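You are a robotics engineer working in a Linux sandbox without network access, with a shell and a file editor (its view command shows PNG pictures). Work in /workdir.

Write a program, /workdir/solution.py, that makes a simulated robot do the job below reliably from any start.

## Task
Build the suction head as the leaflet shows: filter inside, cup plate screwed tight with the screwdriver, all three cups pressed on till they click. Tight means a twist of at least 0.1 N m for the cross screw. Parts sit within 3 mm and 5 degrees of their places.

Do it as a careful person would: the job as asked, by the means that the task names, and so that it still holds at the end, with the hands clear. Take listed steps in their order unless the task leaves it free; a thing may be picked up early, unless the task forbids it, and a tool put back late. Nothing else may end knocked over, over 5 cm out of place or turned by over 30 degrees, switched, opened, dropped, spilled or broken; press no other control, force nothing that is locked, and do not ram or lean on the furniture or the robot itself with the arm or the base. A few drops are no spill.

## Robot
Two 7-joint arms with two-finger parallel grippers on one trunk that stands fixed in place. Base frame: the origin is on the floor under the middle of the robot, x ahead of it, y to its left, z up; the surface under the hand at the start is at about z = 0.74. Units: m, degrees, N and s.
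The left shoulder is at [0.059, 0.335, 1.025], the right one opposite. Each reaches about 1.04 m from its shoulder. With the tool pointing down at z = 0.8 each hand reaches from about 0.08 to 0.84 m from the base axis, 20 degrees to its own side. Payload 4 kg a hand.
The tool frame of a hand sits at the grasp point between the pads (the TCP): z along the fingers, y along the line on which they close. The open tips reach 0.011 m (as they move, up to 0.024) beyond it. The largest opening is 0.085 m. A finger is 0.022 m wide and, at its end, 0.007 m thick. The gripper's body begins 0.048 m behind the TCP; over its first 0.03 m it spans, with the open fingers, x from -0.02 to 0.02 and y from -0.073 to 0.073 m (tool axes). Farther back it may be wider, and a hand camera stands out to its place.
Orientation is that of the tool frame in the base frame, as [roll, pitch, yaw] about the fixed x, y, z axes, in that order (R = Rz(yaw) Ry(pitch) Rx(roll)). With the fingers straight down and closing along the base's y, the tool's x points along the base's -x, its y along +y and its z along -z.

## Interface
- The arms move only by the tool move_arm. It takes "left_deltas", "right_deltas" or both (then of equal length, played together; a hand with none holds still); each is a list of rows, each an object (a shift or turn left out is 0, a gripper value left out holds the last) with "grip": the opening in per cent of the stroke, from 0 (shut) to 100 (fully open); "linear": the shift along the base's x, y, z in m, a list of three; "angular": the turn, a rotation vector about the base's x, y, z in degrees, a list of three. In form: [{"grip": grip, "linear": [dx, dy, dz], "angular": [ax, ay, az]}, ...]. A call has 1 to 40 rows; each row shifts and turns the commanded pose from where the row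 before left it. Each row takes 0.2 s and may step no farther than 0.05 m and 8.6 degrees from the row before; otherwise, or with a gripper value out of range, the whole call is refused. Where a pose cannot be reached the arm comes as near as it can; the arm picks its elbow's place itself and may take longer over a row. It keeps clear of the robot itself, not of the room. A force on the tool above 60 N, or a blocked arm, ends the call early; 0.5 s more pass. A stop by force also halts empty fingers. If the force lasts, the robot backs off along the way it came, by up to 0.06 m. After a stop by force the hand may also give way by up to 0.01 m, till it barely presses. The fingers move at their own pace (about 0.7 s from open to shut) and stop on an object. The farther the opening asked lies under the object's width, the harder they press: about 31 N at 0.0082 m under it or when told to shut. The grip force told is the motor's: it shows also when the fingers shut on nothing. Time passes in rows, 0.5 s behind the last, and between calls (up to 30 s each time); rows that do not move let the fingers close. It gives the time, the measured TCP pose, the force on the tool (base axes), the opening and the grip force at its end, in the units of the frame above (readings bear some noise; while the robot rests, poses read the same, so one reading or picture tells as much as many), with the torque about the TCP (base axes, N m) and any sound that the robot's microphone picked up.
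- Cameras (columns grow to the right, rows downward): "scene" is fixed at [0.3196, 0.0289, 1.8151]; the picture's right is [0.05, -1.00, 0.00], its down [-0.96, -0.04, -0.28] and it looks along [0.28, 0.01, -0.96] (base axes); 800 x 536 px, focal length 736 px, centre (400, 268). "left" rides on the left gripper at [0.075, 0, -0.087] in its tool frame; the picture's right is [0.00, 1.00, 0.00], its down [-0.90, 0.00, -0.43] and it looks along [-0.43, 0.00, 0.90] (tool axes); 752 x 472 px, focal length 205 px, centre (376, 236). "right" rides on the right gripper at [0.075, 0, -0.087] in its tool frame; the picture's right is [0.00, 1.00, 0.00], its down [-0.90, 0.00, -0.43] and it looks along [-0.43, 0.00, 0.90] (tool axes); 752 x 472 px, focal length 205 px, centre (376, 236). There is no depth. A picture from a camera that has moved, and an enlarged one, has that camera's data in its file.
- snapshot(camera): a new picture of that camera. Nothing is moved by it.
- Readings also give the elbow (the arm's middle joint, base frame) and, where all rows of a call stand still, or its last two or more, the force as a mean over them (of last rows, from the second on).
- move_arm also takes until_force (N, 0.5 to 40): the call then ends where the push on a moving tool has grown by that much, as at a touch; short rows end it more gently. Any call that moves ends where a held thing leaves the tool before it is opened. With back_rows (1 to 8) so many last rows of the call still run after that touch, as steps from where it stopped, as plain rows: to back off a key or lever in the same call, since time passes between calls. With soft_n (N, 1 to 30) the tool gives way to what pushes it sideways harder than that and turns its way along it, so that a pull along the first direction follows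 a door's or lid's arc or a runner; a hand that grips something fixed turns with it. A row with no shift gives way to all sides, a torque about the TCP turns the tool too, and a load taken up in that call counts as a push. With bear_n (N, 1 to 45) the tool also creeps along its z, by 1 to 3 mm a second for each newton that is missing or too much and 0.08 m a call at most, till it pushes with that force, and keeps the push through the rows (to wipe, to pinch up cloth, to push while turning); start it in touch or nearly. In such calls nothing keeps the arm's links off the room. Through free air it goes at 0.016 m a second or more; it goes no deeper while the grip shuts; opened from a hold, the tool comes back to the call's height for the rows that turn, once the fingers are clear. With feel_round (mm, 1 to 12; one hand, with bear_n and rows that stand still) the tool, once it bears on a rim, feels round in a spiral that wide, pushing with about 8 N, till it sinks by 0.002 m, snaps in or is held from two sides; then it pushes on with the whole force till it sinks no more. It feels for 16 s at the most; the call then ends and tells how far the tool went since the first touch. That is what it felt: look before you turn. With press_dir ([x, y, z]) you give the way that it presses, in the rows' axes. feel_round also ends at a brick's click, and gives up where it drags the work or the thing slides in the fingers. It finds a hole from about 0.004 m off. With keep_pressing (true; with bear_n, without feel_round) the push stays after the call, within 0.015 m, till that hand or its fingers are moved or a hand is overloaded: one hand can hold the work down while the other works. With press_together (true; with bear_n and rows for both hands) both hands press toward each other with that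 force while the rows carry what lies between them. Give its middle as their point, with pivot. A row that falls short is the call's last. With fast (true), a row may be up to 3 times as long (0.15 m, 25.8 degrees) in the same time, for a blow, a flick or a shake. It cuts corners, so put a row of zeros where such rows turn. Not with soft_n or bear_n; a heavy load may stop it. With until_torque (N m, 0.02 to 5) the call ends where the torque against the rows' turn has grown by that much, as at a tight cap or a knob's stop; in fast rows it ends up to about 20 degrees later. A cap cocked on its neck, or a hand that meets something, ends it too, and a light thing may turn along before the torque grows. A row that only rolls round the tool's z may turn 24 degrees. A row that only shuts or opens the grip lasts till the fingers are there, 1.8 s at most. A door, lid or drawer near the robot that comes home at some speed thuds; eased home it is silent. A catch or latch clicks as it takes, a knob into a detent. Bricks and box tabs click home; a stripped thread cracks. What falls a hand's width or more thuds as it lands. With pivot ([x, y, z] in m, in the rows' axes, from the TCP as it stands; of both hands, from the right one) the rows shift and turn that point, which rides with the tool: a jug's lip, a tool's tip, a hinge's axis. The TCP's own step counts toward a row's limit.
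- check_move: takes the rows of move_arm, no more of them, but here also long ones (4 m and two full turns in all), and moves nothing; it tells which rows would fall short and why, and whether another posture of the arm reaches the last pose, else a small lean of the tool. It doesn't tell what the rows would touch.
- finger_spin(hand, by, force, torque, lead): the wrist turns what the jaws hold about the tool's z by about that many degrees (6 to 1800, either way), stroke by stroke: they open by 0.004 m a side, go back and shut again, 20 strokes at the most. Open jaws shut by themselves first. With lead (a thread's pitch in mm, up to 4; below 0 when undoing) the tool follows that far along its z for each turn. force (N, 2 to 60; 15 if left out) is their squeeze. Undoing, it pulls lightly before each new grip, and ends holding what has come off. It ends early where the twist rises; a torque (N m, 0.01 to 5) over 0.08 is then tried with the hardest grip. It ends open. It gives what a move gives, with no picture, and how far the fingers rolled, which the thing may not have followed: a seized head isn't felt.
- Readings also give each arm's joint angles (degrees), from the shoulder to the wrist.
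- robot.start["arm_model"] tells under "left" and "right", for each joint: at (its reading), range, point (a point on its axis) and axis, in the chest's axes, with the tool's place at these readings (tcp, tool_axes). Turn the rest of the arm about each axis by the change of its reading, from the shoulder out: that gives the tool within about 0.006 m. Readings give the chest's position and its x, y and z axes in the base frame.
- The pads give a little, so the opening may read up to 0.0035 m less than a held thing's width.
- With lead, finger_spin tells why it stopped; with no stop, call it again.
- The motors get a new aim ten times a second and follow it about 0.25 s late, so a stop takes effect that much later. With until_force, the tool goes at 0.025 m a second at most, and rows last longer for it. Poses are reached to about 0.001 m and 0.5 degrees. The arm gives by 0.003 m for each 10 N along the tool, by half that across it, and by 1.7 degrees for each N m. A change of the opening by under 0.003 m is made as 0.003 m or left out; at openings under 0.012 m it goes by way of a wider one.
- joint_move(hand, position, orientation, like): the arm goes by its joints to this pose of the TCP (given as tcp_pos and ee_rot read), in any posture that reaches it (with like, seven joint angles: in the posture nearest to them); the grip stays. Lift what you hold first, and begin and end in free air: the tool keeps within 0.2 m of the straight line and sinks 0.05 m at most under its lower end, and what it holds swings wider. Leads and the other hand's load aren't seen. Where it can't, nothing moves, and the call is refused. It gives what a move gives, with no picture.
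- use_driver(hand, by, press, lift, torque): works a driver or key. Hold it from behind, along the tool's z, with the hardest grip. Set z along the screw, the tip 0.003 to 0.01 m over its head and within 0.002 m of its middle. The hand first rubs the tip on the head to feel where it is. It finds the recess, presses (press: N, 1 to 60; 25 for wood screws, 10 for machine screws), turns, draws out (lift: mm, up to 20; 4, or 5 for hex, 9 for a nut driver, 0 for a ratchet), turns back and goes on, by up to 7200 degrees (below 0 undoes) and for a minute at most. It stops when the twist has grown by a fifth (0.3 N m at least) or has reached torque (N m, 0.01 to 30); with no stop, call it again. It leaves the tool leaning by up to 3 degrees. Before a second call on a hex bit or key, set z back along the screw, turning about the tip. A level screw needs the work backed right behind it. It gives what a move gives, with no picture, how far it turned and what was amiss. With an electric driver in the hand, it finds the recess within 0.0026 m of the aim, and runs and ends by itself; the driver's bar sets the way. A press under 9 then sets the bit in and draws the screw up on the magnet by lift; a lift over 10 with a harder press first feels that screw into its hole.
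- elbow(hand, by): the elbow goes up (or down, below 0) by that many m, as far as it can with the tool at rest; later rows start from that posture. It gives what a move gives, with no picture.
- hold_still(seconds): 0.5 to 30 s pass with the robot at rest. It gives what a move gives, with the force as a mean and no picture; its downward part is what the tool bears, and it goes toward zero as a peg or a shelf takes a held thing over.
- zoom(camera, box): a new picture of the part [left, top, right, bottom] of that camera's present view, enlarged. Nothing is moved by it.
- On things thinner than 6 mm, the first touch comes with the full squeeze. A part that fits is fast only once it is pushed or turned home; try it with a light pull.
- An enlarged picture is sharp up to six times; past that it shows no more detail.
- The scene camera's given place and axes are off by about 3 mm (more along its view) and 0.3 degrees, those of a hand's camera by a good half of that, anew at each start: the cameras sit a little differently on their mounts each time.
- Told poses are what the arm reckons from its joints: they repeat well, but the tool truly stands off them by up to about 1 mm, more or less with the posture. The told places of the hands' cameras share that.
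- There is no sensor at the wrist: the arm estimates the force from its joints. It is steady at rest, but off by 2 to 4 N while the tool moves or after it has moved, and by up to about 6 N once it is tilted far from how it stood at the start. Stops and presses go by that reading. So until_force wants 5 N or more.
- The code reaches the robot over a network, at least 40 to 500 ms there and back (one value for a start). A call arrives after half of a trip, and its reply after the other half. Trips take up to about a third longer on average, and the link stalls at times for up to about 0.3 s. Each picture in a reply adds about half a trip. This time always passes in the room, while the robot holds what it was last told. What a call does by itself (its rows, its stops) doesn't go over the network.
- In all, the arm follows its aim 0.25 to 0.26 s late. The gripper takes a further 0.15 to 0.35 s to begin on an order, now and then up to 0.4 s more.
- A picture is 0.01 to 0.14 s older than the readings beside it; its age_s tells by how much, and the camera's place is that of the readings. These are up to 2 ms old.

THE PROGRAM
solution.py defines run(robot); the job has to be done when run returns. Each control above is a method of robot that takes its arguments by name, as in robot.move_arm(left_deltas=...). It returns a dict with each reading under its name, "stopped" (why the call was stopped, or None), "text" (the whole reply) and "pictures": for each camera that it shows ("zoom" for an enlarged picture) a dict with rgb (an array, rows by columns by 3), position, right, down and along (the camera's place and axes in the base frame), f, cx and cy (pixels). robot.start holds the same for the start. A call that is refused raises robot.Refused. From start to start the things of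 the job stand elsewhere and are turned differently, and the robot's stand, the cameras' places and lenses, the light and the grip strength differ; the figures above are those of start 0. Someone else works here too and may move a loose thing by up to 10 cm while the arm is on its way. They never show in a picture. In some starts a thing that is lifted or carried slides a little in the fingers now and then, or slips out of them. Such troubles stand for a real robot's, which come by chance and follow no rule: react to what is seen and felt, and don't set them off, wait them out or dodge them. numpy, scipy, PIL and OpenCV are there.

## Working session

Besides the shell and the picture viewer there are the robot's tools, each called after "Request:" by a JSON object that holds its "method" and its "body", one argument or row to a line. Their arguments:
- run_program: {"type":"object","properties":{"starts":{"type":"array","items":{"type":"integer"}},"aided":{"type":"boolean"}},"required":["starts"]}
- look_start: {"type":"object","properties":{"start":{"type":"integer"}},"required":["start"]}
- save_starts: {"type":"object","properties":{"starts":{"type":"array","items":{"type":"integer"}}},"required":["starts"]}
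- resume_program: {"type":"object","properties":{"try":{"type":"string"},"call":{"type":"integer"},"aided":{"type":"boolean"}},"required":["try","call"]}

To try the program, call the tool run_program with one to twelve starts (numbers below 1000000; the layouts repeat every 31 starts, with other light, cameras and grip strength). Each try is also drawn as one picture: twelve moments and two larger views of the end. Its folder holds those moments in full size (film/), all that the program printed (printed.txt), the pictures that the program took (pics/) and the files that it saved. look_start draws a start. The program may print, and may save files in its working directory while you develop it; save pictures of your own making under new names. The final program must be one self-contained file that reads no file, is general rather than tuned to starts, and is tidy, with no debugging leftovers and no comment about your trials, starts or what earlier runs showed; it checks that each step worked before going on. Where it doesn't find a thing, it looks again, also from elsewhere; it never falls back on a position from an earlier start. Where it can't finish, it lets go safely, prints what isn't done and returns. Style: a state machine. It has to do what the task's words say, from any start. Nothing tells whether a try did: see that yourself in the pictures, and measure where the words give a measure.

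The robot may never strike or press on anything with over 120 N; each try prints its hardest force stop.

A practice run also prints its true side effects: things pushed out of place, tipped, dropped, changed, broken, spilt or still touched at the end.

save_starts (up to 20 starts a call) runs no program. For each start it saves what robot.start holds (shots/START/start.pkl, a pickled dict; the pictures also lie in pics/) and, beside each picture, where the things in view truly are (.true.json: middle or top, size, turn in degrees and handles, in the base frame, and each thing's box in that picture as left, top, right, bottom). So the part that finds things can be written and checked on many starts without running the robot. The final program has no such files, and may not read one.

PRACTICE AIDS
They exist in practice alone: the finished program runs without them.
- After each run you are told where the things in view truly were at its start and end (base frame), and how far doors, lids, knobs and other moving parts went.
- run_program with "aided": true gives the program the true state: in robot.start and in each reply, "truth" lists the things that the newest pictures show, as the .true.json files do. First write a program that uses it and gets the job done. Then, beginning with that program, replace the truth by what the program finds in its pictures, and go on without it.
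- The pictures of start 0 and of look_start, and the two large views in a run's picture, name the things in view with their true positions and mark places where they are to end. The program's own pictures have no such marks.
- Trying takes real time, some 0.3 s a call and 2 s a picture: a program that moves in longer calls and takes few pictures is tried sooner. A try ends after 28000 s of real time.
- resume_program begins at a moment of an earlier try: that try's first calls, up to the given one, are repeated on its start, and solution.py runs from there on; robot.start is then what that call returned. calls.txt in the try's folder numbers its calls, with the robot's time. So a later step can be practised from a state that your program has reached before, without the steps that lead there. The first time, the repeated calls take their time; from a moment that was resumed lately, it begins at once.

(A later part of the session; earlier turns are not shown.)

```bash
cd /workdir && cat src/60_hands.py
```

```text
# ----------------------------------------------------------- finding and handling

STROKE_TURN = 270

# From the housing's top: where the left hand looks from (x, y, z, yaw), and the spots that are searched for screws.
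LOOKOUTS = ((0.0, 0.12, 0.02, 270), (-0.09, 0.09, 0.02, 30), (0.0, 0.1, 0.14, 170), (-0.15, 0.2, 0.14, 30))
TILES = sorted(box((-0.33, -0.11, 0.11, 0.3), (-0.45, -0.2, 0.08, 0.36), [-HOUSING_TOP]), key=np.linalg.norm)


class Worker:
    """The skills that the job's steps are made of: to find, take, carry, set in and put down."""

    def __init__(self, robot):
        readings = dict(robot.start)
        self.left, self.right = self.arms = [Arm(robot, name, readings) for name in ("left", "right")]
        self.scene = Camera(robot, "scene")
        self.bench, self.upset, self.tried, self.homes = None, False, [], {}

    def other(self, arm):
        return self.right if arm is self.left else self.left

    # Getting about

    def travel(self, arm, goal, alone=True):
        """Takes a hand to a pose by the lowest way that clears the bench."""
        if near(arm.pose, goal, 0.003, 2):
            return
        if alone:
            self.park(self.other(arm))
        if arm.parked and arm.parking:
            arm.go(*arm.retreat[arm.parking - 1::-1])
        relief, points = self.bench.relief(), arm.points()
        aside = pose([0.45, 0.15 * arm.side, 0.9], tool_axes(120 * arm.side))
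        routes = [[], [aside]] if arm.load else [[], arm.retreat[:1], [aside]]
        for by_way_of, least in itertools.product(routes, (0.03, 0.07, 0.12, 0.18)):
            way = flight(arm, [*by_way_of, goal], relief, least)
            cruise = arm.path(way, 0.012, 4)[len(arm.path(way[:1], 0.012, 4)) - 1:]
            clear = all(relief.room(apply(raised(T, -0.012), points)) == 0.012 for T in cruise)
            if clear and arm.can_follow(way + [goal]):
                return arm.go(*way, goal, step=0.015 if arm.load else 0.045)
        raise Setback(f"the {arm.name} hand has no clear way")

    def hover(self, arm, point, yaw):
        self.travel(arm, lookout(arm, point, yaw, self.bench.relief()))

    def lift_off(self, arm, height):
        """Lifts a hand; if it or its load is under the head's overhang, it is drawn out first."""
        relief = self.bench.relief()
        for steps in range(10):
            roofed = relief.roofed(apply(arm.pose, arm.points()), 0.006)
            if not len(roofed):
                break
            outward = unit((roofed.mean(axis=0) - origin(self.bench.housing)) * [1, 1, 0])
            arm.go(shifted(arm.pose, 0.012 * outward) if steps else backed(arm.pose, 0.02), step=0.006)
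        arm.lift(height, step=0.008)

    def park(self, *arms):
        for arm in arms or self.arms:
            if not arm.parked:
                self.travel(arm, arm.retreat[0], alone=False)
            if not arm.parked:
                arm.go(*arm.retreat[:arm.parking + 1])

    # Finding

    def overview(self, point=None, radius=None):
        return self.scene.look(point, radius, hidden=self.left.solids + self.right.solids)

    def scan(self, look, passed_over):
        """Notes the loose things that one camera shows; look(point, radius) takes its pictures.

        After a setback a thing may have fallen any way, so what is newly seen is inspected.
        """
        bench, whole, new = self.bench, look(), []
        for kind, guesses in bench.coloured_spots(whole, passed_over):
            leeway = 0.025 if kind is DRIVER else 0.008
            known = [t for t in bench.all(kind) if any(apart(t.middle, foot) < leeway for foot, _ in guesses)]
            if known:
                bench.note(known[0])
            elif not passed_over or bench.unseen(kind):
                middle = np.mean([foot for foot, _ in guesses], axis=0) + 0.02 * Z
                view = look(middle, (1.4 if kind is DRIVER else 1) * kind.radius + 0.03)
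                thing = bench.recognise(kind, view, guesses, 0.007)
                if all(apart(thing.middle, other.middle) > 0.008 for other in bench.all(kind)):
                    new.append(thing)
                bench.note(thing)
        examined = [screw.middle for screw in bench.all(SCREW)] + bench.misses
        for tile in apply(bench.housing, TILES):
            if bench.unseen(SCREW) and angle(tile - whole.position, -Z) < 55:
                for feet in bench.small_marks(look(tile, 0.16))[:4]:
                    if bench.unseen(SCREW) and all(apart(foot, p) > 0.012 for foot in feet for p in examined):
                        screw = bench.recognise(SCREW, look(feet[0], 0.03), [(foot, None) for foot in feet], 0.003)
                        if all(apart(screw.middle, p) > 0.007 for p in examined):
                            new.append(screw)
                            bench.note(screw)
                        examined.append(screw.middle)
        for thing in sorted(new, key=lambda thing: -thing.quality):
            likely = thing.quality > (0.3 if thing.kind is SCREW else 0.0)
            doubtful = self.upset or thing.kind is DRIVER and is_propped(thing.axis)
            if doubtful and likely and (thing in bench.loose or bench.unseen(thing.kind)):
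                self.inspect(thing)

    def sees(self, arm, thing):
        return self.bench.relief(thing).share(thing, origin(arm.pose @ arm.camera.place)) > 0.9

    def vantages(self, arm, thing):
        """Tool poses over a thing, or else beside it, turned step by step, from which the hand's camera sees it."""
        over, relief, others = thing.middle + 0.08 * Z, self.bench.relief(), self.bench.relief(thing)
        yaws = arm.posture(pose(over, tool_axes(0)))[3] + np.arange(-120, 121, 20)
        for beside in (0, 0.05, 0.09):
            poses = [lookout(arm, over - beside * heading(yaw), yaw, relief) for yaw in yaws]
            good = [T for T in poses if others.share(thing, origin(T @ arm.camera.place)) > 0.9]
            if len(good) > 3:
                break
        return good or poses

    def inspect(self, thing):
        """Looks at a thing from three sides, and notes it as it truly sits."""
        arm = min(self.arms, key=lambda arm: apart(arm.shoulder, thing.middle))
        arm.grip(STROKE)
        poses, views = self.vantages(arm, thing), []
        for i in sorted({0, len(poses) // 2, len(poses) - 1}):
            with suppress(Setback):
                self.travel(arm, poses[i])
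                views.append(arm.look(thing.middle, 1.4 * thing.kind.radius + 0.018))
        leaning = self.bench.recognise_leaning(thing, views) if len(views) > 1 else thing
        if leaning.quality > Bench.LEAST_QUALITY[thing.kind]:
            self.bench.forget(thing)
            self.bench.note(leaning)

    def survey(self):
        """Finds the loose things with the scene camera and, while some are missing, with the hands' cameras."""
        self.park()
        self.scan(self.overview, [])
        for (x, y, z, yaw), arm in itertools.product(LOOKOUTS, self.arms):
            if any(self.bench.unseen(kind) for kind in KINDS):
                self.hover(arm, origin(self.bench.housing) + [x, y * arm.side, z], yaw * arm.side)
                self.scan(arm.look, list(self.bench.loose))
        self.upset = False

    def find(self, kind):
        self.survey()
        if not self.bench.all(kind):
            self.bench.misses = []
            raise Setback(f"no {kind.name} is to be seen")
        return self.bench.all(kind)

    def look_again(self, arm, thing):
        """A close look at a thing under the hand, from another side if it is hidden; returns it as it now lies."""
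        kind = thing.kind
        if not self.sees(arm, thing):
            self.travel(arm, min(self.vantages(arm, thing), key=lambda T: difference(arm.pose, T)[1]))
        hint = thing.pose[:3, 0] if kind is CUP_PLATE else thing.axis
        floors = [floor for floor in self.bench.floors(kind, thing.middle) if abs(floor - thing.floor) < 0.02]
        guesses = [(np.append(thing.middle[:2], floor), hint) for floor in floors or [thing.floor]]
        self.bench.forget(thing)
        seen = self.bench.recognise(kind, arm.look(thing.middle, kind.radius + 0.012), guesses, 0.004, thing)
        if apart(seen.middle, thing.middle) < 0.005 and angle(seen.axis, thing.axis) < 25:
            seen.quality = max(seen.quality, (2 * seen.quality + thing.quality) / 3)
        if not self.bench.note(seen):
            self.bench.misses.append(thing.middle)
            raise Setback(f"the {kind.name} is not where it was")
        return seen

    def confirm(self, kind, seats):
        """Looks which of these seats hold their part, and records those; returns whether the kind is complete."""
        if seats:
            self.hover(self.left, apply(self.bench.housing, 0.08 * Z if kind is SCREW else [-0.05, 0, 0.13]), 180)
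        self.bench.mounted = [thing for thing in self.bench.mounted if thing.kind is not kind]
        play = 0.006 if kind is SUCTION_CUP else 0.003
        for seat in seats:
            view = self.left.look(apply(seat, kind.length / 2 * Z), kind.radius + 0.025)
            seen, quality = fit([view], SEATED_LOOKS[kind], seat, (0.002, 0.002, 0), rounds=5)
            if quality > Bench.LEAST_QUALITY[kind] and apart(origin(seen), origin(seat)) < play:
                self.bench.mounted.append(Thing(kind, seat))
        return not self.bench.free_seats(kind)

    # Taking

    def plan(self, thing, goals, arms, for_good=True, limit=np.inf, more=()):
        """The best grasp that brings a thing to one of the goals: for good, or just to another place."""
        relief = self.bench.relief(thing, more)
        return best_grasp(arms, thing, grasps_on(thing, for_good), goals, relief, self.tried, limit)

    def take(self, thing, plan):
        """Takes a thing by the grasp that plan(thing) gives; returns the arm, or None if there is no grasp."""
        for looks in range(4):
            grasp = plan(thing)
            if not grasp:
                return None
            arm = grasp.arm
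            if looks and hovers(arm, grasp):
                break
            try:
                if abs(arm.opening - grasp.opening) > 0.002:
                    arm.grip(grasp.opening)
                self.travel(arm, arm.within_reach(grasp.before(HOVER)))
            except Setback:
                self.tried.append(grasp.pose)
                raise
            if looks == 0 or looks < 3 and self.sees(arm, thing):
                thing = self.look_again(arm, thing)
        self.tried.append(grasp.pose)
        self.close_on(thing, grasp)
        self.homes.setdefault(thing.kind, thing.pose)
        self.lift_off(arm, 0.02)
        return arm

    def close_on(self, thing, grasp):
        arm, kind = grasp.arm, thing.kind
        if abs(arm.opening - grasp.opening) > 0.002:
            arm.grip(grasp.opening)
        arm.go_exactly(grasp.before(HOVER - 0.005))
        self.bench.forget(thing)
        arm.move(grasp.pose, step=0.004, until_force=10)
        if origin(arm.pose)[2] > origin(grasp.pose)[2] + 0.004:
            raise Setback(f"the fingers met something on their way to the {kind.name}")
        rise = 0.0
        if kind is SCREW and thing.lies:
            arm.lower(0.004, 5, 0.001)
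            rise = origin(arm.pose)[2] + 0.001 - origin(grasp.pose)[2]
            arm.lift(0.001)
        arm.go_exactly(raised(grasp.pose, rise))
        hold = hold_of(raised(arm.pose, -rise), thing)
        arm.grip(0)
        least, most = (0.003, 0.021) if kind is SCREW else (0.45 * grasp.span, grasp.span + 0.003)
        if not least < arm.opening < most:
            arm.grip(grasp.opening)
            raise Setback(f"the fingers did not close on the {kind.name}")
        arm.load = Thing(kind, shifted(hold, -apply(hold, kind.grip_at * Z)[1] * Y))

    def check_load(self, arm):
        """Measures how the load sits in the fingers; returns the picture."""
        kind = arm.load.kind
        view = arm.look(arm.held.along(0.3 * kind.length), kind.radius + 0.02)
        pivot = pose(arm.load.along(kind.grip_at))
        squeeze = np.diag([1, min(1, arm.opening / kind.width) if kind is SUCTION_CUP else 1, 1, 1])
        looks = [(name, moved(squeeze @ inverse(pivot) @ arm.load.pose, solids))
                 for name, solids in HELD_LOOKS.get(kind, kind.looks)]
        shift = np.array((0.0015, 0.0007, 0.0002) if kind is SCREW else (0.002, 0.0007, 0.0015))
        twist = np.array((1, 3, 2.5))
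        T, quality = max((fit([view], looks, arm.pose @ pivot, k * shift, k * twist, arm.pose[:3, :3], rounds=5)
                          for k in (0.5, 1, 1.5)), key=lambda result: result[1])
        arm.load = Thing(kind, inverse(arm.pose) @ T @ inverse(pivot) @ arm.load.pose, quality)
        if quality < 0.33:
            raise Setback(f"the {kind.name} sits askew in the fingers")
        return view

    # Giving up the load

    def choose_goal(self, arm, goals):
        opening = max(arm.opening, arm.load.kind.width) + 0.006
        _, goal = best_goal(arm, arm.load.pose, opening, goals, self.bench.relief())
        if goal is None:
            raise Setback(f"the {arm.load.kind.name} cannot be brought to its place as it is held")
        return goal

    def bring(self, arm, goal, height, marks=None):
        """Carries the load to this height over the goal; returns the goal as the marks round it show it there."""
        self.travel(arm, raised(goal @ inverse(arm.load.pose), height))
        view = self.check_load(arm)
        if not marks:
            return goal
        sight = unit(origin(goal) - view.position)
        seen, quality = fit([view], marks, goal, (0.002 * sight[2] ** 2, 0.002, 0), frame=axes(Z, sight),
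                            hidden=arm.held.solids, rounds=5)
        return seen if quality > 0.35 else goal

    def set_in(self, arm, goal, depth, slack, offsets):
        """Lowers the load into a seat of this depth till it is within the slack of the goal, trying each offset.

        A load that stops more than halfway in may only be rubbing, so it is pushed once more, more firmly.
        """
        def gap():
            return origin(arm.held.pose)[2] - origin(goal)[2]

        for offset in offsets:
            arm.go_exactly(raised(shifted(goal, offset) @ inverse(arm.load.pose), depth + 0.003))
            arm.lower(depth + 0.006)
            if slack <= gap() < depth / 2:
                arm.lower(gap() + 0.004, 13, 0.001)
            if gap() < slack:
                return
            arm.lift(depth + 0.003 - gap(), step=0.004)
        raise Setback(f"the {arm.load.kind.name} does not go in")

    def release(self, arm, play=0.008):
        """Opens the fingers a little and lifts them off."""
        arm.let_go(max(arm.opening, arm.load.kind.width) + play)
        arm.lift(HOVER, step=0.01)

    def put_down(self, arm, goals):
        goal = self.choose_goal(arm, goals)
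        self.travel(arm, raised(goal @ inverse(arm.load.pose), 0.02))
        arm.lower(0.033)
        self.release(arm)
        self.bench.misses = []

    def at_home(self, thing):
        """Whether this is the screwdriver, lying where it was found."""
        if thing.kind is not DRIVER:
            return False
        home = Thing(DRIVER, self.homes.get(DRIVER, thing.pose))
        return apart(thing.middle, home.middle) < 0.03 and angle(thing.axis, home.axis) < 12

    def resting_places(self, kind, side):
        """Goals at which to leave a thing; for the screwdriver, where it was found or on bare table just beside."""
        if kind is not DRIVER:
            return spare_places(kind, self.bench.relief(), side)
        home, relief = raised(self.homes[DRIVER], 0.003), self.bench.relief(*self.bench.all(DRIVER))
        line = apply(home, np.linspace(0 * Z, DRIVER.length * Z, 30))
        return [(shifted(home, offset), 300 * np.linalg.norm(offset)) for offset in probing(0.007, 3)
                if not offset.any() or relief.height(line + offset, 0.012).max() < TABLE + 0.001]

    def rake(self, screw):
        """Drags a screw out of a tight place with the shut fingertips; returns whether there was a way to."""
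        stroke = best_rake(self.arms, screw, self.bench.relief(screw), self.tried)
        if stroke:
            arm, over, shift = stroke
            self.tried.append(over)
            arm.let_go(0)
            self.travel(arm, backed(over, 0.075))
            arm.go_exactly(backed(over, 0.06))
            self.bench.forget(screw)
            self.upset = True
            arm.move(over, step=0.004, until_force=10)
            arm.lower(0.018, 5, 0.001)
            drag = arm.rows(arm.path([shifted(arm.pose, shift)], step=0.003))
            arm.play([{}] * 10 + drag, bear_n=7, press_dir=[0, 0, -1])
            self.lift_off(arm, 0.02)
        return bool(stroke)

    def move_aside(self, thing, side):
        """Moves a thing to a place where it can be taken well; returns whether it could."""
        places = self.resting_places(thing.kind, side)
        if thing.kind is SCREW and thing.floor < TABLE + 0.02:
            limit = 12 if abs(angle(thing.axis, -Z) - 90 - SCREW.slope) < 5 or not thing.lies else 0
            if not self.plan(thing, places, self.arms, False, limit) and self.rake(thing):
                return True
        arm = self.take(thing, lambda seen: self.plan(seen, places, self.arms, for_good=False))
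        if arm:
            self.put_down(arm, places)
        return bool(arm)

    def fetch(self, kind, goals, arms=None):
        """Takes a thing so that it can go to one of the goals, moving awkward ones or their neighbours first."""
        arms = arms or self.arms
        side = min(arms, key=lambda arm: apart(arm.shoulder, origin(goals[0][0]))).side
        for limit in (9, 14, 19, np.inf):
            things = self.find(kind)
            plans = [(grasp.cost, i) for i, thing in enumerate(things)
                     if (grasp := self.plan(thing, goals, arms, limit=limit))]
            if plans:
                arm = self.take(things[min(plans)[1]], lambda seen: self.plan(seen, goals, arms, limit=limit + 3))
                if arm:
                    return arm
                continue
            neighbours = [t for t in self.bench.loose if t.kind is not kind
                          and any(apart(t.middle, thing.middle) < t.kind.radius + 0.06 for thing in things)]
            any(self.move_aside(thing, side) for thing in things + neighbours if not self.at_home(thing))
        for thing in self.bench.all(kind):
            self.bench.forget(thing)
            self.bench.misses.append(thing.middle)
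        raise Setback(f"there is no way to take the {kind.name}")

    def hand_over(self, giver, hold, width):
        """The other hand takes the screwdriver, to hold it in this way where it is so wide."""
        taker = self.other(giver)
        taker.grip(width + 0.025)
        self.travel(taker, backed(giver.held.pose @ inverse(hold), 0.08), alone=False)
        view = taker.look(giver.held.middle, 0.1)
        to_middle = pose(0.11 * Z)
        looks = [(name, moved(inverse(to_middle), solids)) for name, solids in HELD_LOOKS[DRIVER]]
        starts = [giver.pose @ pose([x, 0, z]) @ giver.load.pose @ to_middle for x, z, _ in probing(0.006, 2)]
        seen, quality = best_fit(starts, lambda T: fit([view], looks, T, (0.0015, 0.0015, 0.001), (1.3, 1.3, 0),
                                                       T[:3, :3], giver.solids[:6], rounds=5), 0.42)
        if quality < 0.3:
            raise Setback("the screwdriver does not show where it should be held")
        grasp = seen @ inverse(to_middle) @ inverse(hold)
        taker.go_exactly(backed(grasp, 0.06))
        taker.move(grasp, step=0.004, until_force=8)
        if not near(taker.pose, grasp, 0.004, 3):
            taker.go(backed(taker.pose, 0.08))
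            raise Setback("the fingers met the screwdriver too early")
        taker.grip(0)
        if not 0.75 * width < taker.opening < 1.3 * width:
            taker.grip(width + 0.025)
            taker.go(backed(taker.pose, 0.08))
            raise Setback("the fingers did not close on the screwdriver")
        taker.load = Thing(DRIVER, hold)
        giver.let_go(giver.opening + 0.025)
        giver.go(backed(giver.pose, 0.09), step=0.02)

    # Cups

    def push_home(self, arms, seat):
        """Presses on the middle of a cup with shut fingers, as upright as the reach allows; returns the arm."""
        def cost(choice):
            arm, T = choice
            return arm.strain(T) + angle(T[:3, 2], -Z) / 2 + difference(arm.pose, T)[1] / 90 + 3 * arm.parked \
                + 4 * sum(near(T, other, 0.012, 20) for other in self.tried)

        rim = apply(raised(seat, LOOSE_CUP - CUP_SEAT), SUCTION_CUP.length * Z)
        touches = [backed(pose(rim, tool_axes(yaw) @ turn(Y, pitch)), fingertip(0))
                   for pitch in (0, -4, 4, -10, 10, -20, 20) for yaw in range(0, 360, 15)]
        arm, touch = min(itertools.product(arms, touches), key=cost)
        self.tried.append(touch)
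        arm.let_go(0)
        self.travel(arm, raised(touch, 0.005))
        arm.go_exactly(raised(touch, 0.003))
        arm.lower(0.023)
        arm.press(origin(touch)[2] - 0.02)
        arm.lift(HOVER)
        return arm

    def set_square(self, seat):
        """Pushes a cup square, as it has some play on its nipple; returns whether it is seen to stand straight."""
        for _ in range(3):
            view = self.push_home(self.arms, seat).look(apply(seat, 0.02 * Z), 0.04)
            seen, quality = fit([view], SUCTION_CUP.looks, seat, (0.001, 0.001, 0.001), (4, 4, 0), rounds=5)
            if quality > 0.35 and angle(seen[:3, 2], Z) < 3:
                return True
        return False

    # Driving

    def driver_axes(self, arm, head):
        """How to hold the screwdriver at a stroke's start: upright, or leaning as far as the arm's length asks."""
        boss = apply(self.bench.housing, (BOSS_TOP + 0.015) * Z)
        toward = np.cross(Z, unit((arm.shoulder - head) * [1, 1, 0]))
        yaw = arm.posture(pose(head + 0.16 * Z, tool_axes(0)))[3] + STROKE_TURN / 2 + 5
        R = tool_axes(yaw) @ arm.load.pose[:3, :3]
        for lean in range(12):
            leaning = swing(R[:, 2], turn(toward, lean) @ Z) @ R
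            poses = [pose(boss, leaning)] + [pose(head, leaning @ turn(Z, -a)) for a in range(0, STROKE_TURN + 1, 45)]
            if all(arm.posture(T @ inverse(arm.load.pose))[0] < 0.725 for T in poses):
                break
        return leaning

    def find_bit(self, arm, R):
        """Measures where the bit is: by a touch on the plate's boss, and in a picture with the boss behind it."""
        boss = apply(self.bench.housing, BOSS_TOP * Z)
        self.travel(arm, pose(boss + 0.012 * Z, R) @ inverse(arm.load.pose))
        for _ in range(3):
            if not arm.lower(0.025, 5, 0.001):
                raise Setback("the bit does not touch the plate")
            excess = origin(arm.held.pose)[2] - boss[2]
            arm.load = Thing(DRIVER, arm.load.pose @ pose(-excess * Z))
            if abs(excess) < 0.0006:
                break
        arm.lift(0.01)
        view = arm.look(origin(arm.held.pose), 0.03)
        starts = [arm.pose @ pose(slide * X) @ arm.load.pose @ pose(R=turn(Z, spin))
                  for slide in (0, -0.004, 0.004, -0.008, 0.008, -0.012, 0.012) for spin in (0, 45)]
        seen, quality = best_fit(starts, lambda T: fit([view], [("dark", WINGS)], T, (0.002, 0.0015, 0), (0, 0, 20),
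                                                       arm.pose[:3, :3], moved(T, BLADE)), 0.65)
        if quality < 0.4:
            raise Setback("the bit does not show where it should be")
        tip = apply(inverse(arm.pose), origin(seen))
        arm.load = Thing(DRIVER, pose(tip, swing(arm.load.axis, arm.load.along(0.165) - tip) @ arm.load.pose[:3, :3]))

    def set_bit(self, arm, head, R):
        """Lowers the bit into the recess of the screw head at this point."""
        arm.go(*[pose(head + height * Z, R) @ inverse(arm.load.pose) for height in (0.022, 0.005)], step=0.012)
        arm.rest()
        miss = (head - origin(arm.held.pose)) * [1, 1, 0]
        if np.linalg.norm(miss) > 0.0005:
            arm.go(shifted(arm.pose, miss - 0.001 * Z))
        arm.lower(0.016, 5, 0.001)

    def find_head(self, arm, seat):
        """The top of the screw that stands in this seat, as the driving hand sees it, or None."""
        top = apply(seat, SCREW.length * Z)
        self.find_bit(arm, self.driver_axes(arm, top))
        self.travel(arm, pose(top + 0.035 * Z, self.driver_axes(arm, top)) @ inverse(arm.load.pose))
        seen, quality = fit([arm.look(top, 0.03)], SEATED_LOOKS[SCREW], seat, (0.002, 0.002, 0),
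                            hidden=arm.held.solids, rounds=5)
        return apply(seen, SCREW.length * Z) if quality > 0.48 else None

    def drive(self, arm, head):
        """Drives the screw whose head stood at this point, stroke by stroke, till it is down and the twist rises."""
        def left_to_go():
            return origin(arm.held.pose)[2] - (head[2] - RECESS - SCREW_TRAVEL)

        least = SCREW_TRAVEL
        for _ in range(14):
            self.find_bit(arm, self.driver_axes(arm, head))
            R = self.driver_axes(arm, head)
            self.set_bit(arm, head, R)
            risen = arm.twist(head, R[:, 2], STROKE_TURN, 8.2 if min(least, left_to_go()) > 0.0016 else 3.0)
            least = min(least, left_to_go())
            tight = risen and left_to_go() < 0.0012 and arm.twist(head, R[:, 2], 24, 2.0)
            arm.lift(0.03, step=0.006)
            if tight:
                return
        raise Setback("the screw does not get tight")
```

```bash
cd /workdir && cat src/20_vision.py; ls runs/072_start313/pics | wc -l; ls runs/072_start329/pics | wc -l; cat dev/lib.py | head -80
```

```text
# ----------------------------------------------------------------------- vision

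# Mixes of red, green and blue; of two mixes the lesser counts.
SHADES = {"grey": [(1 / 3, 1 / 3, 1 / 3)], "dark": [(-1 / 3, -1 / 3, -1 / 3)], "blue": [(-1.5, 0, 1.5)],
          "orange": [(2, -1.5, -0.5)], "red": [(3, -3, 0)], "green": [(-5, 5, 0), (0, 5, -5)], "brass": [(1, 1, -2)]}


def smooth(image, sigma):
    return cv2.GaussianBlur(image.astype(np.float32), (0, 0), sigma)


def disc(radius):
    return cv2.getStructuringElement(cv2.MORPH_ELLIPSE, (2 * int(round(radius)) + 1,) * 2)


def grown(mask, pixels):
    return cv2.dilate(mask.astype(np.uint8), disc(pixels)) > 0


class View:
    """A picture with its camera. Its colours are scaled so that the table is near 1."""

    def __init__(self, picture, white, error=0.0, hidden=()):
        self.rgb = picture["rgb"].astype(np.float32) / np.float32(white)
        self.position = np.asarray(picture["position"], float) + error
        self.axes = np.array([picture[k] for k in ("right", "down", "along")], float)
        self.f, self.centre = picture["f"], np.array([picture["cx"], picture["cy"]]) - 0.5
        self.size = np.array(self.rgb.shape[1::-1])
        self.hidden = [solid for solid in hidden if self.cover([solid]).any()]
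        self.shades = {}

    def shade(self, name):
        """The picture with its colours mixed so that one kind of surface stands out."""
        if name not in self.shades:
            mixes = [self.roughness()] if name == "rough" else [self.rgb @ mix for mix in np.float32(SHADES[name])]
            self.shades[name] = np.minimum.reduce(mixes)
        return self.shades[name]

    def tint(self, name):
        """Like shade, but the same in light and shadow."""
        return smooth(self.shade(name), 0.8) / (smooth(self.rgb.max(axis=2), 0.8) + 0.06)

    def roughness(self):
        """Fine detail that runs both ways: a screw has it; bare surfaces, shadows and straight edges have not."""
        down, across = np.gradient(smooth(self.shade("grey"), 1.1) - smooth(self.shade("grey"), 2.7))
        a, b, c = (smooth(product, 2) for product in (across * across, across * down, down * down))
        mean, spread = (a + c) / 2, np.hypot((a - c) / 2, b)
        detail = np.sqrt(np.maximum(mean - spread, 0)) - 0.1 * np.sqrt(mean + spread)
        detail = np.maximum(detail - 1.3 * np.median(detail), 0)
        return detail / (detail + 0.0006) * ~self.cover(self.hidden)

    def project(self, points):
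        d = (np.asarray(points) - self.position) @ self.axes.T
        return self.centre + self.f * d[..., :2] / np.maximum(d[..., 2:], 0.005)

    def at_height(self, pixel, z):
        ray = np.append((np.asarray(pixel) - self.centre) / self.f, 1) @ self.axes
        return self.position + ray * (z - self.position[2]) / ray[2]

    def scale(self, point):
        """Pixels per metre at a point."""
        return self.f / max(0.005, (point - self.position) @ self.axes[2])

    @property
    def table_scale(self):
        return self.scale(self.at_height((self.size - 1) / 2, TABLE))

    def shows(self, points, margin=3):
        uv = self.project(points)
        return np.all((uv > margin) & (uv < self.size - 1 - margin), axis=-1)

    def share(self, points):
        """The share of these points that are in the picture and not behind the robot."""
        us, vs = np.clip(self.project(points), 0, self.size - 1).round().astype(int).T
        return float(np.mean(self.shows(points) & ~self.cover(self.hidden)[vs, us]))

    def cover(self, solids):
        """The pixels that these solids cover."""
        mask = np.zeros(self.size[::-1], np.uint8)
        for solid in solids:
            corners = np.clip(self.project(solid), -2e4, 2e4).round().astype(np.int32)
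            cv2.fillConvexPoly(mask, cv2.convexHull(corners), 1)
        return mask > 0

    def spots(self, mask, z, least, most):
        """The middles of the mask's blobs whose inner radius lies within bounds, at height z."""
        depth = cv2.distanceTransform(mask.astype(np.uint8), cv2.DIST_L2, 5)
        peaks = np.argwhere((depth > 0) & (depth == cv2.dilate(depth, np.ones((5, 5)))))
        found, taken = [], []
        for v, u in sorted(peaks, key=lambda p: -depth[p[0], p[1]])[:1500]:
            point = self.at_height((u, v), z)
            radius = depth[v, u] / self.scale(point)
            if radius >= least and all(apart(point, p) > 1.6 * r for p, r in taken):
                taken.append((point, radius))
                if radius <= most:
                    found.append(point)
        return found

    def hull(self, solid):
        """A convex solid's corners on its outline, their pixels, and its edges' outward normals."""
        uv = self.project(solid)
        order = cv2.convexHull(uv.astype(np.float32), returnPoints=False)[:, 0]
        edges = np.roll(uv[order], -1, axis=0) - uv[order]
        keep = np.linalg.norm(edges, axis=1) > 1e-6
        return solid[order][keep], uv[order][keep], unit(edges[keep]) @ [[0, -1], [1, 0]]

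    def outline(self, solids, hidden=(), count=160):
        """Points on the visible outline of a union of convex solids, and its normals in the picture."""
        hulls = [self.hull(s) for s in [*solids, *hidden, *self.hidden]]
        points, normals = [], []
        spans = [np.linalg.norm(np.roll(uv, -1, axis=0) - uv, axis=1) for _, uv, _ in hulls[:len(solids)]]
        spacing = sum(s.sum() for s in spans) / (3 * count)
        for i, span in enumerate(spans):
            corners, _, outward = hulls[i]
            ends = np.cumsum(span)
            way = np.arange(spacing / 2, ends[-1], spacing)
            k = np.searchsorted(ends, way)
            back = ((ends[k] - way) / span[k])[:, None]
            p = back * corners[k] + (1 - back) * np.roll(corners, -1, axis=0)[k]
            uv, free = self.project(p) + 0.1 * outward[k], self.shows(p)
            for j, (_, pixels, sides) in enumerate(hulls):
                if j != i and len(pixels) > 2:
                    free &= (uv @ sides.T - np.sum(pixels * sides, axis=1)).max(axis=1) > 0
            points.append(p[free])
            normals.append(outward[k][free])
        points, normals = np.vstack(points), np.vstack(normals)
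        every = max(1, len(points) // count)
        return points[::every], normals[::every]


class Camera:
    """One of the robot's cameras. Its place and error are told in the frame of what carries it."""

    def __init__(self, robot, name, carrier=np.eye(4)):
        self.robot, self.name = robot, name
        picture = robot.snapshot(camera=name)["pictures"][name]
        directions = np.transpose([picture[k] for k in ("right", "down", "along")])
        self.place = inverse(carrier) @ pose(picture["position"], directions)
        self.f, self.centre = picture["f"], np.array([picture["cx"], picture["cy"]])
        self.size = np.array(picture["rgb"].shape[1::-1])
        self.white, self.error = np.ones(3), np.zeros(3)

    def look(self, point=None, radius=None, carrier=np.eye(4), hidden=()):
        """A new picture: the whole view, or enlarged so that it shows this radius round the point."""
        error = carrier[:3, :3] @ self.error
        if point is None:
            picture = self.robot.snapshot(camera=self.name)["pictures"][self.name]
        else:
            seen = apply(inverse(carrier @ self.place), point - error)
            scale = self.f / max(seen[2], 0.02)
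            half = self.size * np.clip(radius * scale / self.size[1], 1 / 12, 1 / 2.02)
            middle = np.clip(self.centre + scale * seen[:2], half, self.size - half)
            corners = np.r_[middle - half, middle + half].tolist()
            picture = self.robot.zoom(camera=self.name, box=corners)["pictures"]["zoom"]
        return View(picture, self.white, error, hidden)

    def balance(self, view):
        """Takes the commonest colour of a picture, the table's, as white."""
        self.white = self.white * np.median(view.rgb.reshape(-1, 3), axis=0)


class Edges:
    """Tells how well an outline, moved in many ways, lies on the edges of one picture."""

    def __init__(self, view, name, points, normals, doubt):
        self.view, self.points, self.normals, self.signed = view, points, normals, name != "grey"
        scale = view.scale(points.mean(axis=0))
        blur = max(1.1, 0.4 * doubt * scale, 0.0007 * scale if name == "rough" else 0)
        uv = view.project(points)
        border = 3 * (doubt * scale + blur) + 4
        self.corner = np.maximum(uv.min(axis=0) - border, 0).astype(int)
        right, bottom = (uv.max(axis=0) + border).astype(int)
        part = smooth(view.shade(name)[self.corner[1]:bottom, self.corner[0]:right], blur)
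        self.slopes = np.dstack(np.gradient(part)[::-1]).astype(np.float32) * np.float32(2.5 * np.hypot(blur, 1.3))

    def strength(self, points):
        uv = (self.view.project(points) - self.corner).astype(np.float32)
        slope = cv2.remap(self.slopes, uv[..., 0], uv[..., 1], cv2.INTER_CUBIC)
        across = -np.sum(slope * self.normals, axis=-1)
        along = slope[..., 0] * self.normals[:, 1] - slope[..., 1] * self.normals[:, 0]
        edge = np.maximum((across if self.signed else np.abs(across)) - 0.7 * np.abs(along), 0)
        return edge / (edge + 0.25)


def fit(views, looks, T, shift, twist=(0, 0, 0), frame=np.eye(3), hidden=(), rounds=4, tries=160):
    """Moves a model from pose T till its outlines lie on the edges of the pictures.

    looks is a list of (shade name, solids). shift and twist tell how far the pose may be off
    along and about the axes of frame. Returns the pose and its quality, from 0 to 1.
    """
    random = np.random.default_rng(0)
    leeway = np.r_[shift, np.radians(twist)]
    size = max(np.linalg.norm(s, axis=1).max() for _, solids in looks for s in solids)
    mean, spread, quality = np.zeros(6), np.diag((leeway > 0) * 1.0), 0.0

    def placed(x):
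        change = np.atleast_2d(x) * leeway
        turned = Rotation.from_rotvec(change[:, 3:] @ frame.T).as_matrix()
        return turned @ T[:3, :3], origin(T) + change[:, :3] @ frame.T

    doubt = max(max(shift), 0.5 * size * leeway[3:].max())
    for _ in range(rounds):
        now = pose(*[a[0] for a in placed(mean)][::-1])
        edges = []
        for view, (name, solids) in itertools.product(views, looks):
            points, normals = view.outline(moved(now, solids), hidden)
            if len(points) >= 12:
                edges.append((Edges(view, name, points, normals, doubt), apply(inverse(now), points)))
        if not edges:
            return T, 0.0
        for _ in range(4):
            x = np.clip(mean + random.standard_normal((tries, 6)) @ spread, -3, 3)
            x[0] = mean
            R, p = placed(x)
            marks = np.mean([edge.strength(local @ R.transpose(0, 2, 1) + p[:, None]).mean(axis=1)
                             for edge, local in edges], axis=0)
            best = x[np.argsort(-marks * (1 - 0.006 * np.sum(x ** 2, axis=1)))[:tries // 8]]
            values, vectors = np.linalg.eigh(np.cov(best.T) + np.outer(best.mean(0) - mean, best.mean(0) - mean) / 2)
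            mean, spread, quality = best.mean(axis=0), (vectors * np.sqrt(np.maximum(values, 0))).T, marks.max()
        doubt /= 3
        spread = 1.3 * spread + np.diag(leeway > 0) * 0.3 * doubt / max(max(shift), 1e-4)
    return pose(*[a[0] for a in placed(mean)][::-1]), float(quality)


def best_fit(starts, fit_from, enough):
    """The best result of fitting from one pose after the other, till a result is good enough."""
    best = starts[0], 0.0
    for T in starts:
        best = max(best, fit_from(T), key=lambda result: result[1])
        if best[1] > enough:
            break
    return best
4028
636
import glob,pickle,sys,time,json,os
sys.path.insert(0,'/workdir')
from mont import mont
for _f in sorted(glob.glob('/workdir/src/*.py')): exec(compile(open(_f).read(),_f,'exec'))
np.set_printoptions(precision=4,suppress=True,linewidth=200)
def logs():
    for f in sorted(glob.glob('/workdir/runs/0[12]*/log.pkl'),key=lambda f:int(f.split('start')[1].split('/')[0])):
        yield int(f.split('start')[1].split('/')[0]),pickle.load(open(f,'rb'))
def whites(log):
    w={}
    for l in log:
        if l['tag']=='fingers': w[l['cam']]=np.median(l['pic']['rgb'][:250,250:500].reshape(-1,3),0)
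        if l['tag']=='tile' and 'scene' not in w: w['scene']=np.median(l['pic']['rgb'].reshape(-1,3),0)
    return w
def draw(view,items,ctr=None,half=None,k=1):
    im=np.clip(view.rgb*150,0,255).astype(np.uint8)[...,::-1].copy()
    off=np.zeros(2)
    if ctr is not None:
        c=view.project(ctr); h=int(half*view.scale(ctr)); off=np.round(c)-h
        im=cv2.warpAffine(im,np.array([[1,0,-off[0]],[0,1,-off[1]]],float),(2*h,2*h)); k=k/(2*h)
    if k!=1: im=cv2.resize(im,None,fx=k,fy=k,interpolation=cv2.INTER_CUBIC)
    for solids in items:
        p,n=view.outline(solids,count=90)
        for u in (view.project(p)-off+0.5)*k-0.5: cv2.circle(im,(int(u[0]*8),int(u[1]*8)),5,(0,0,255),-1,cv2.LINE_AA,3)
    return im
```

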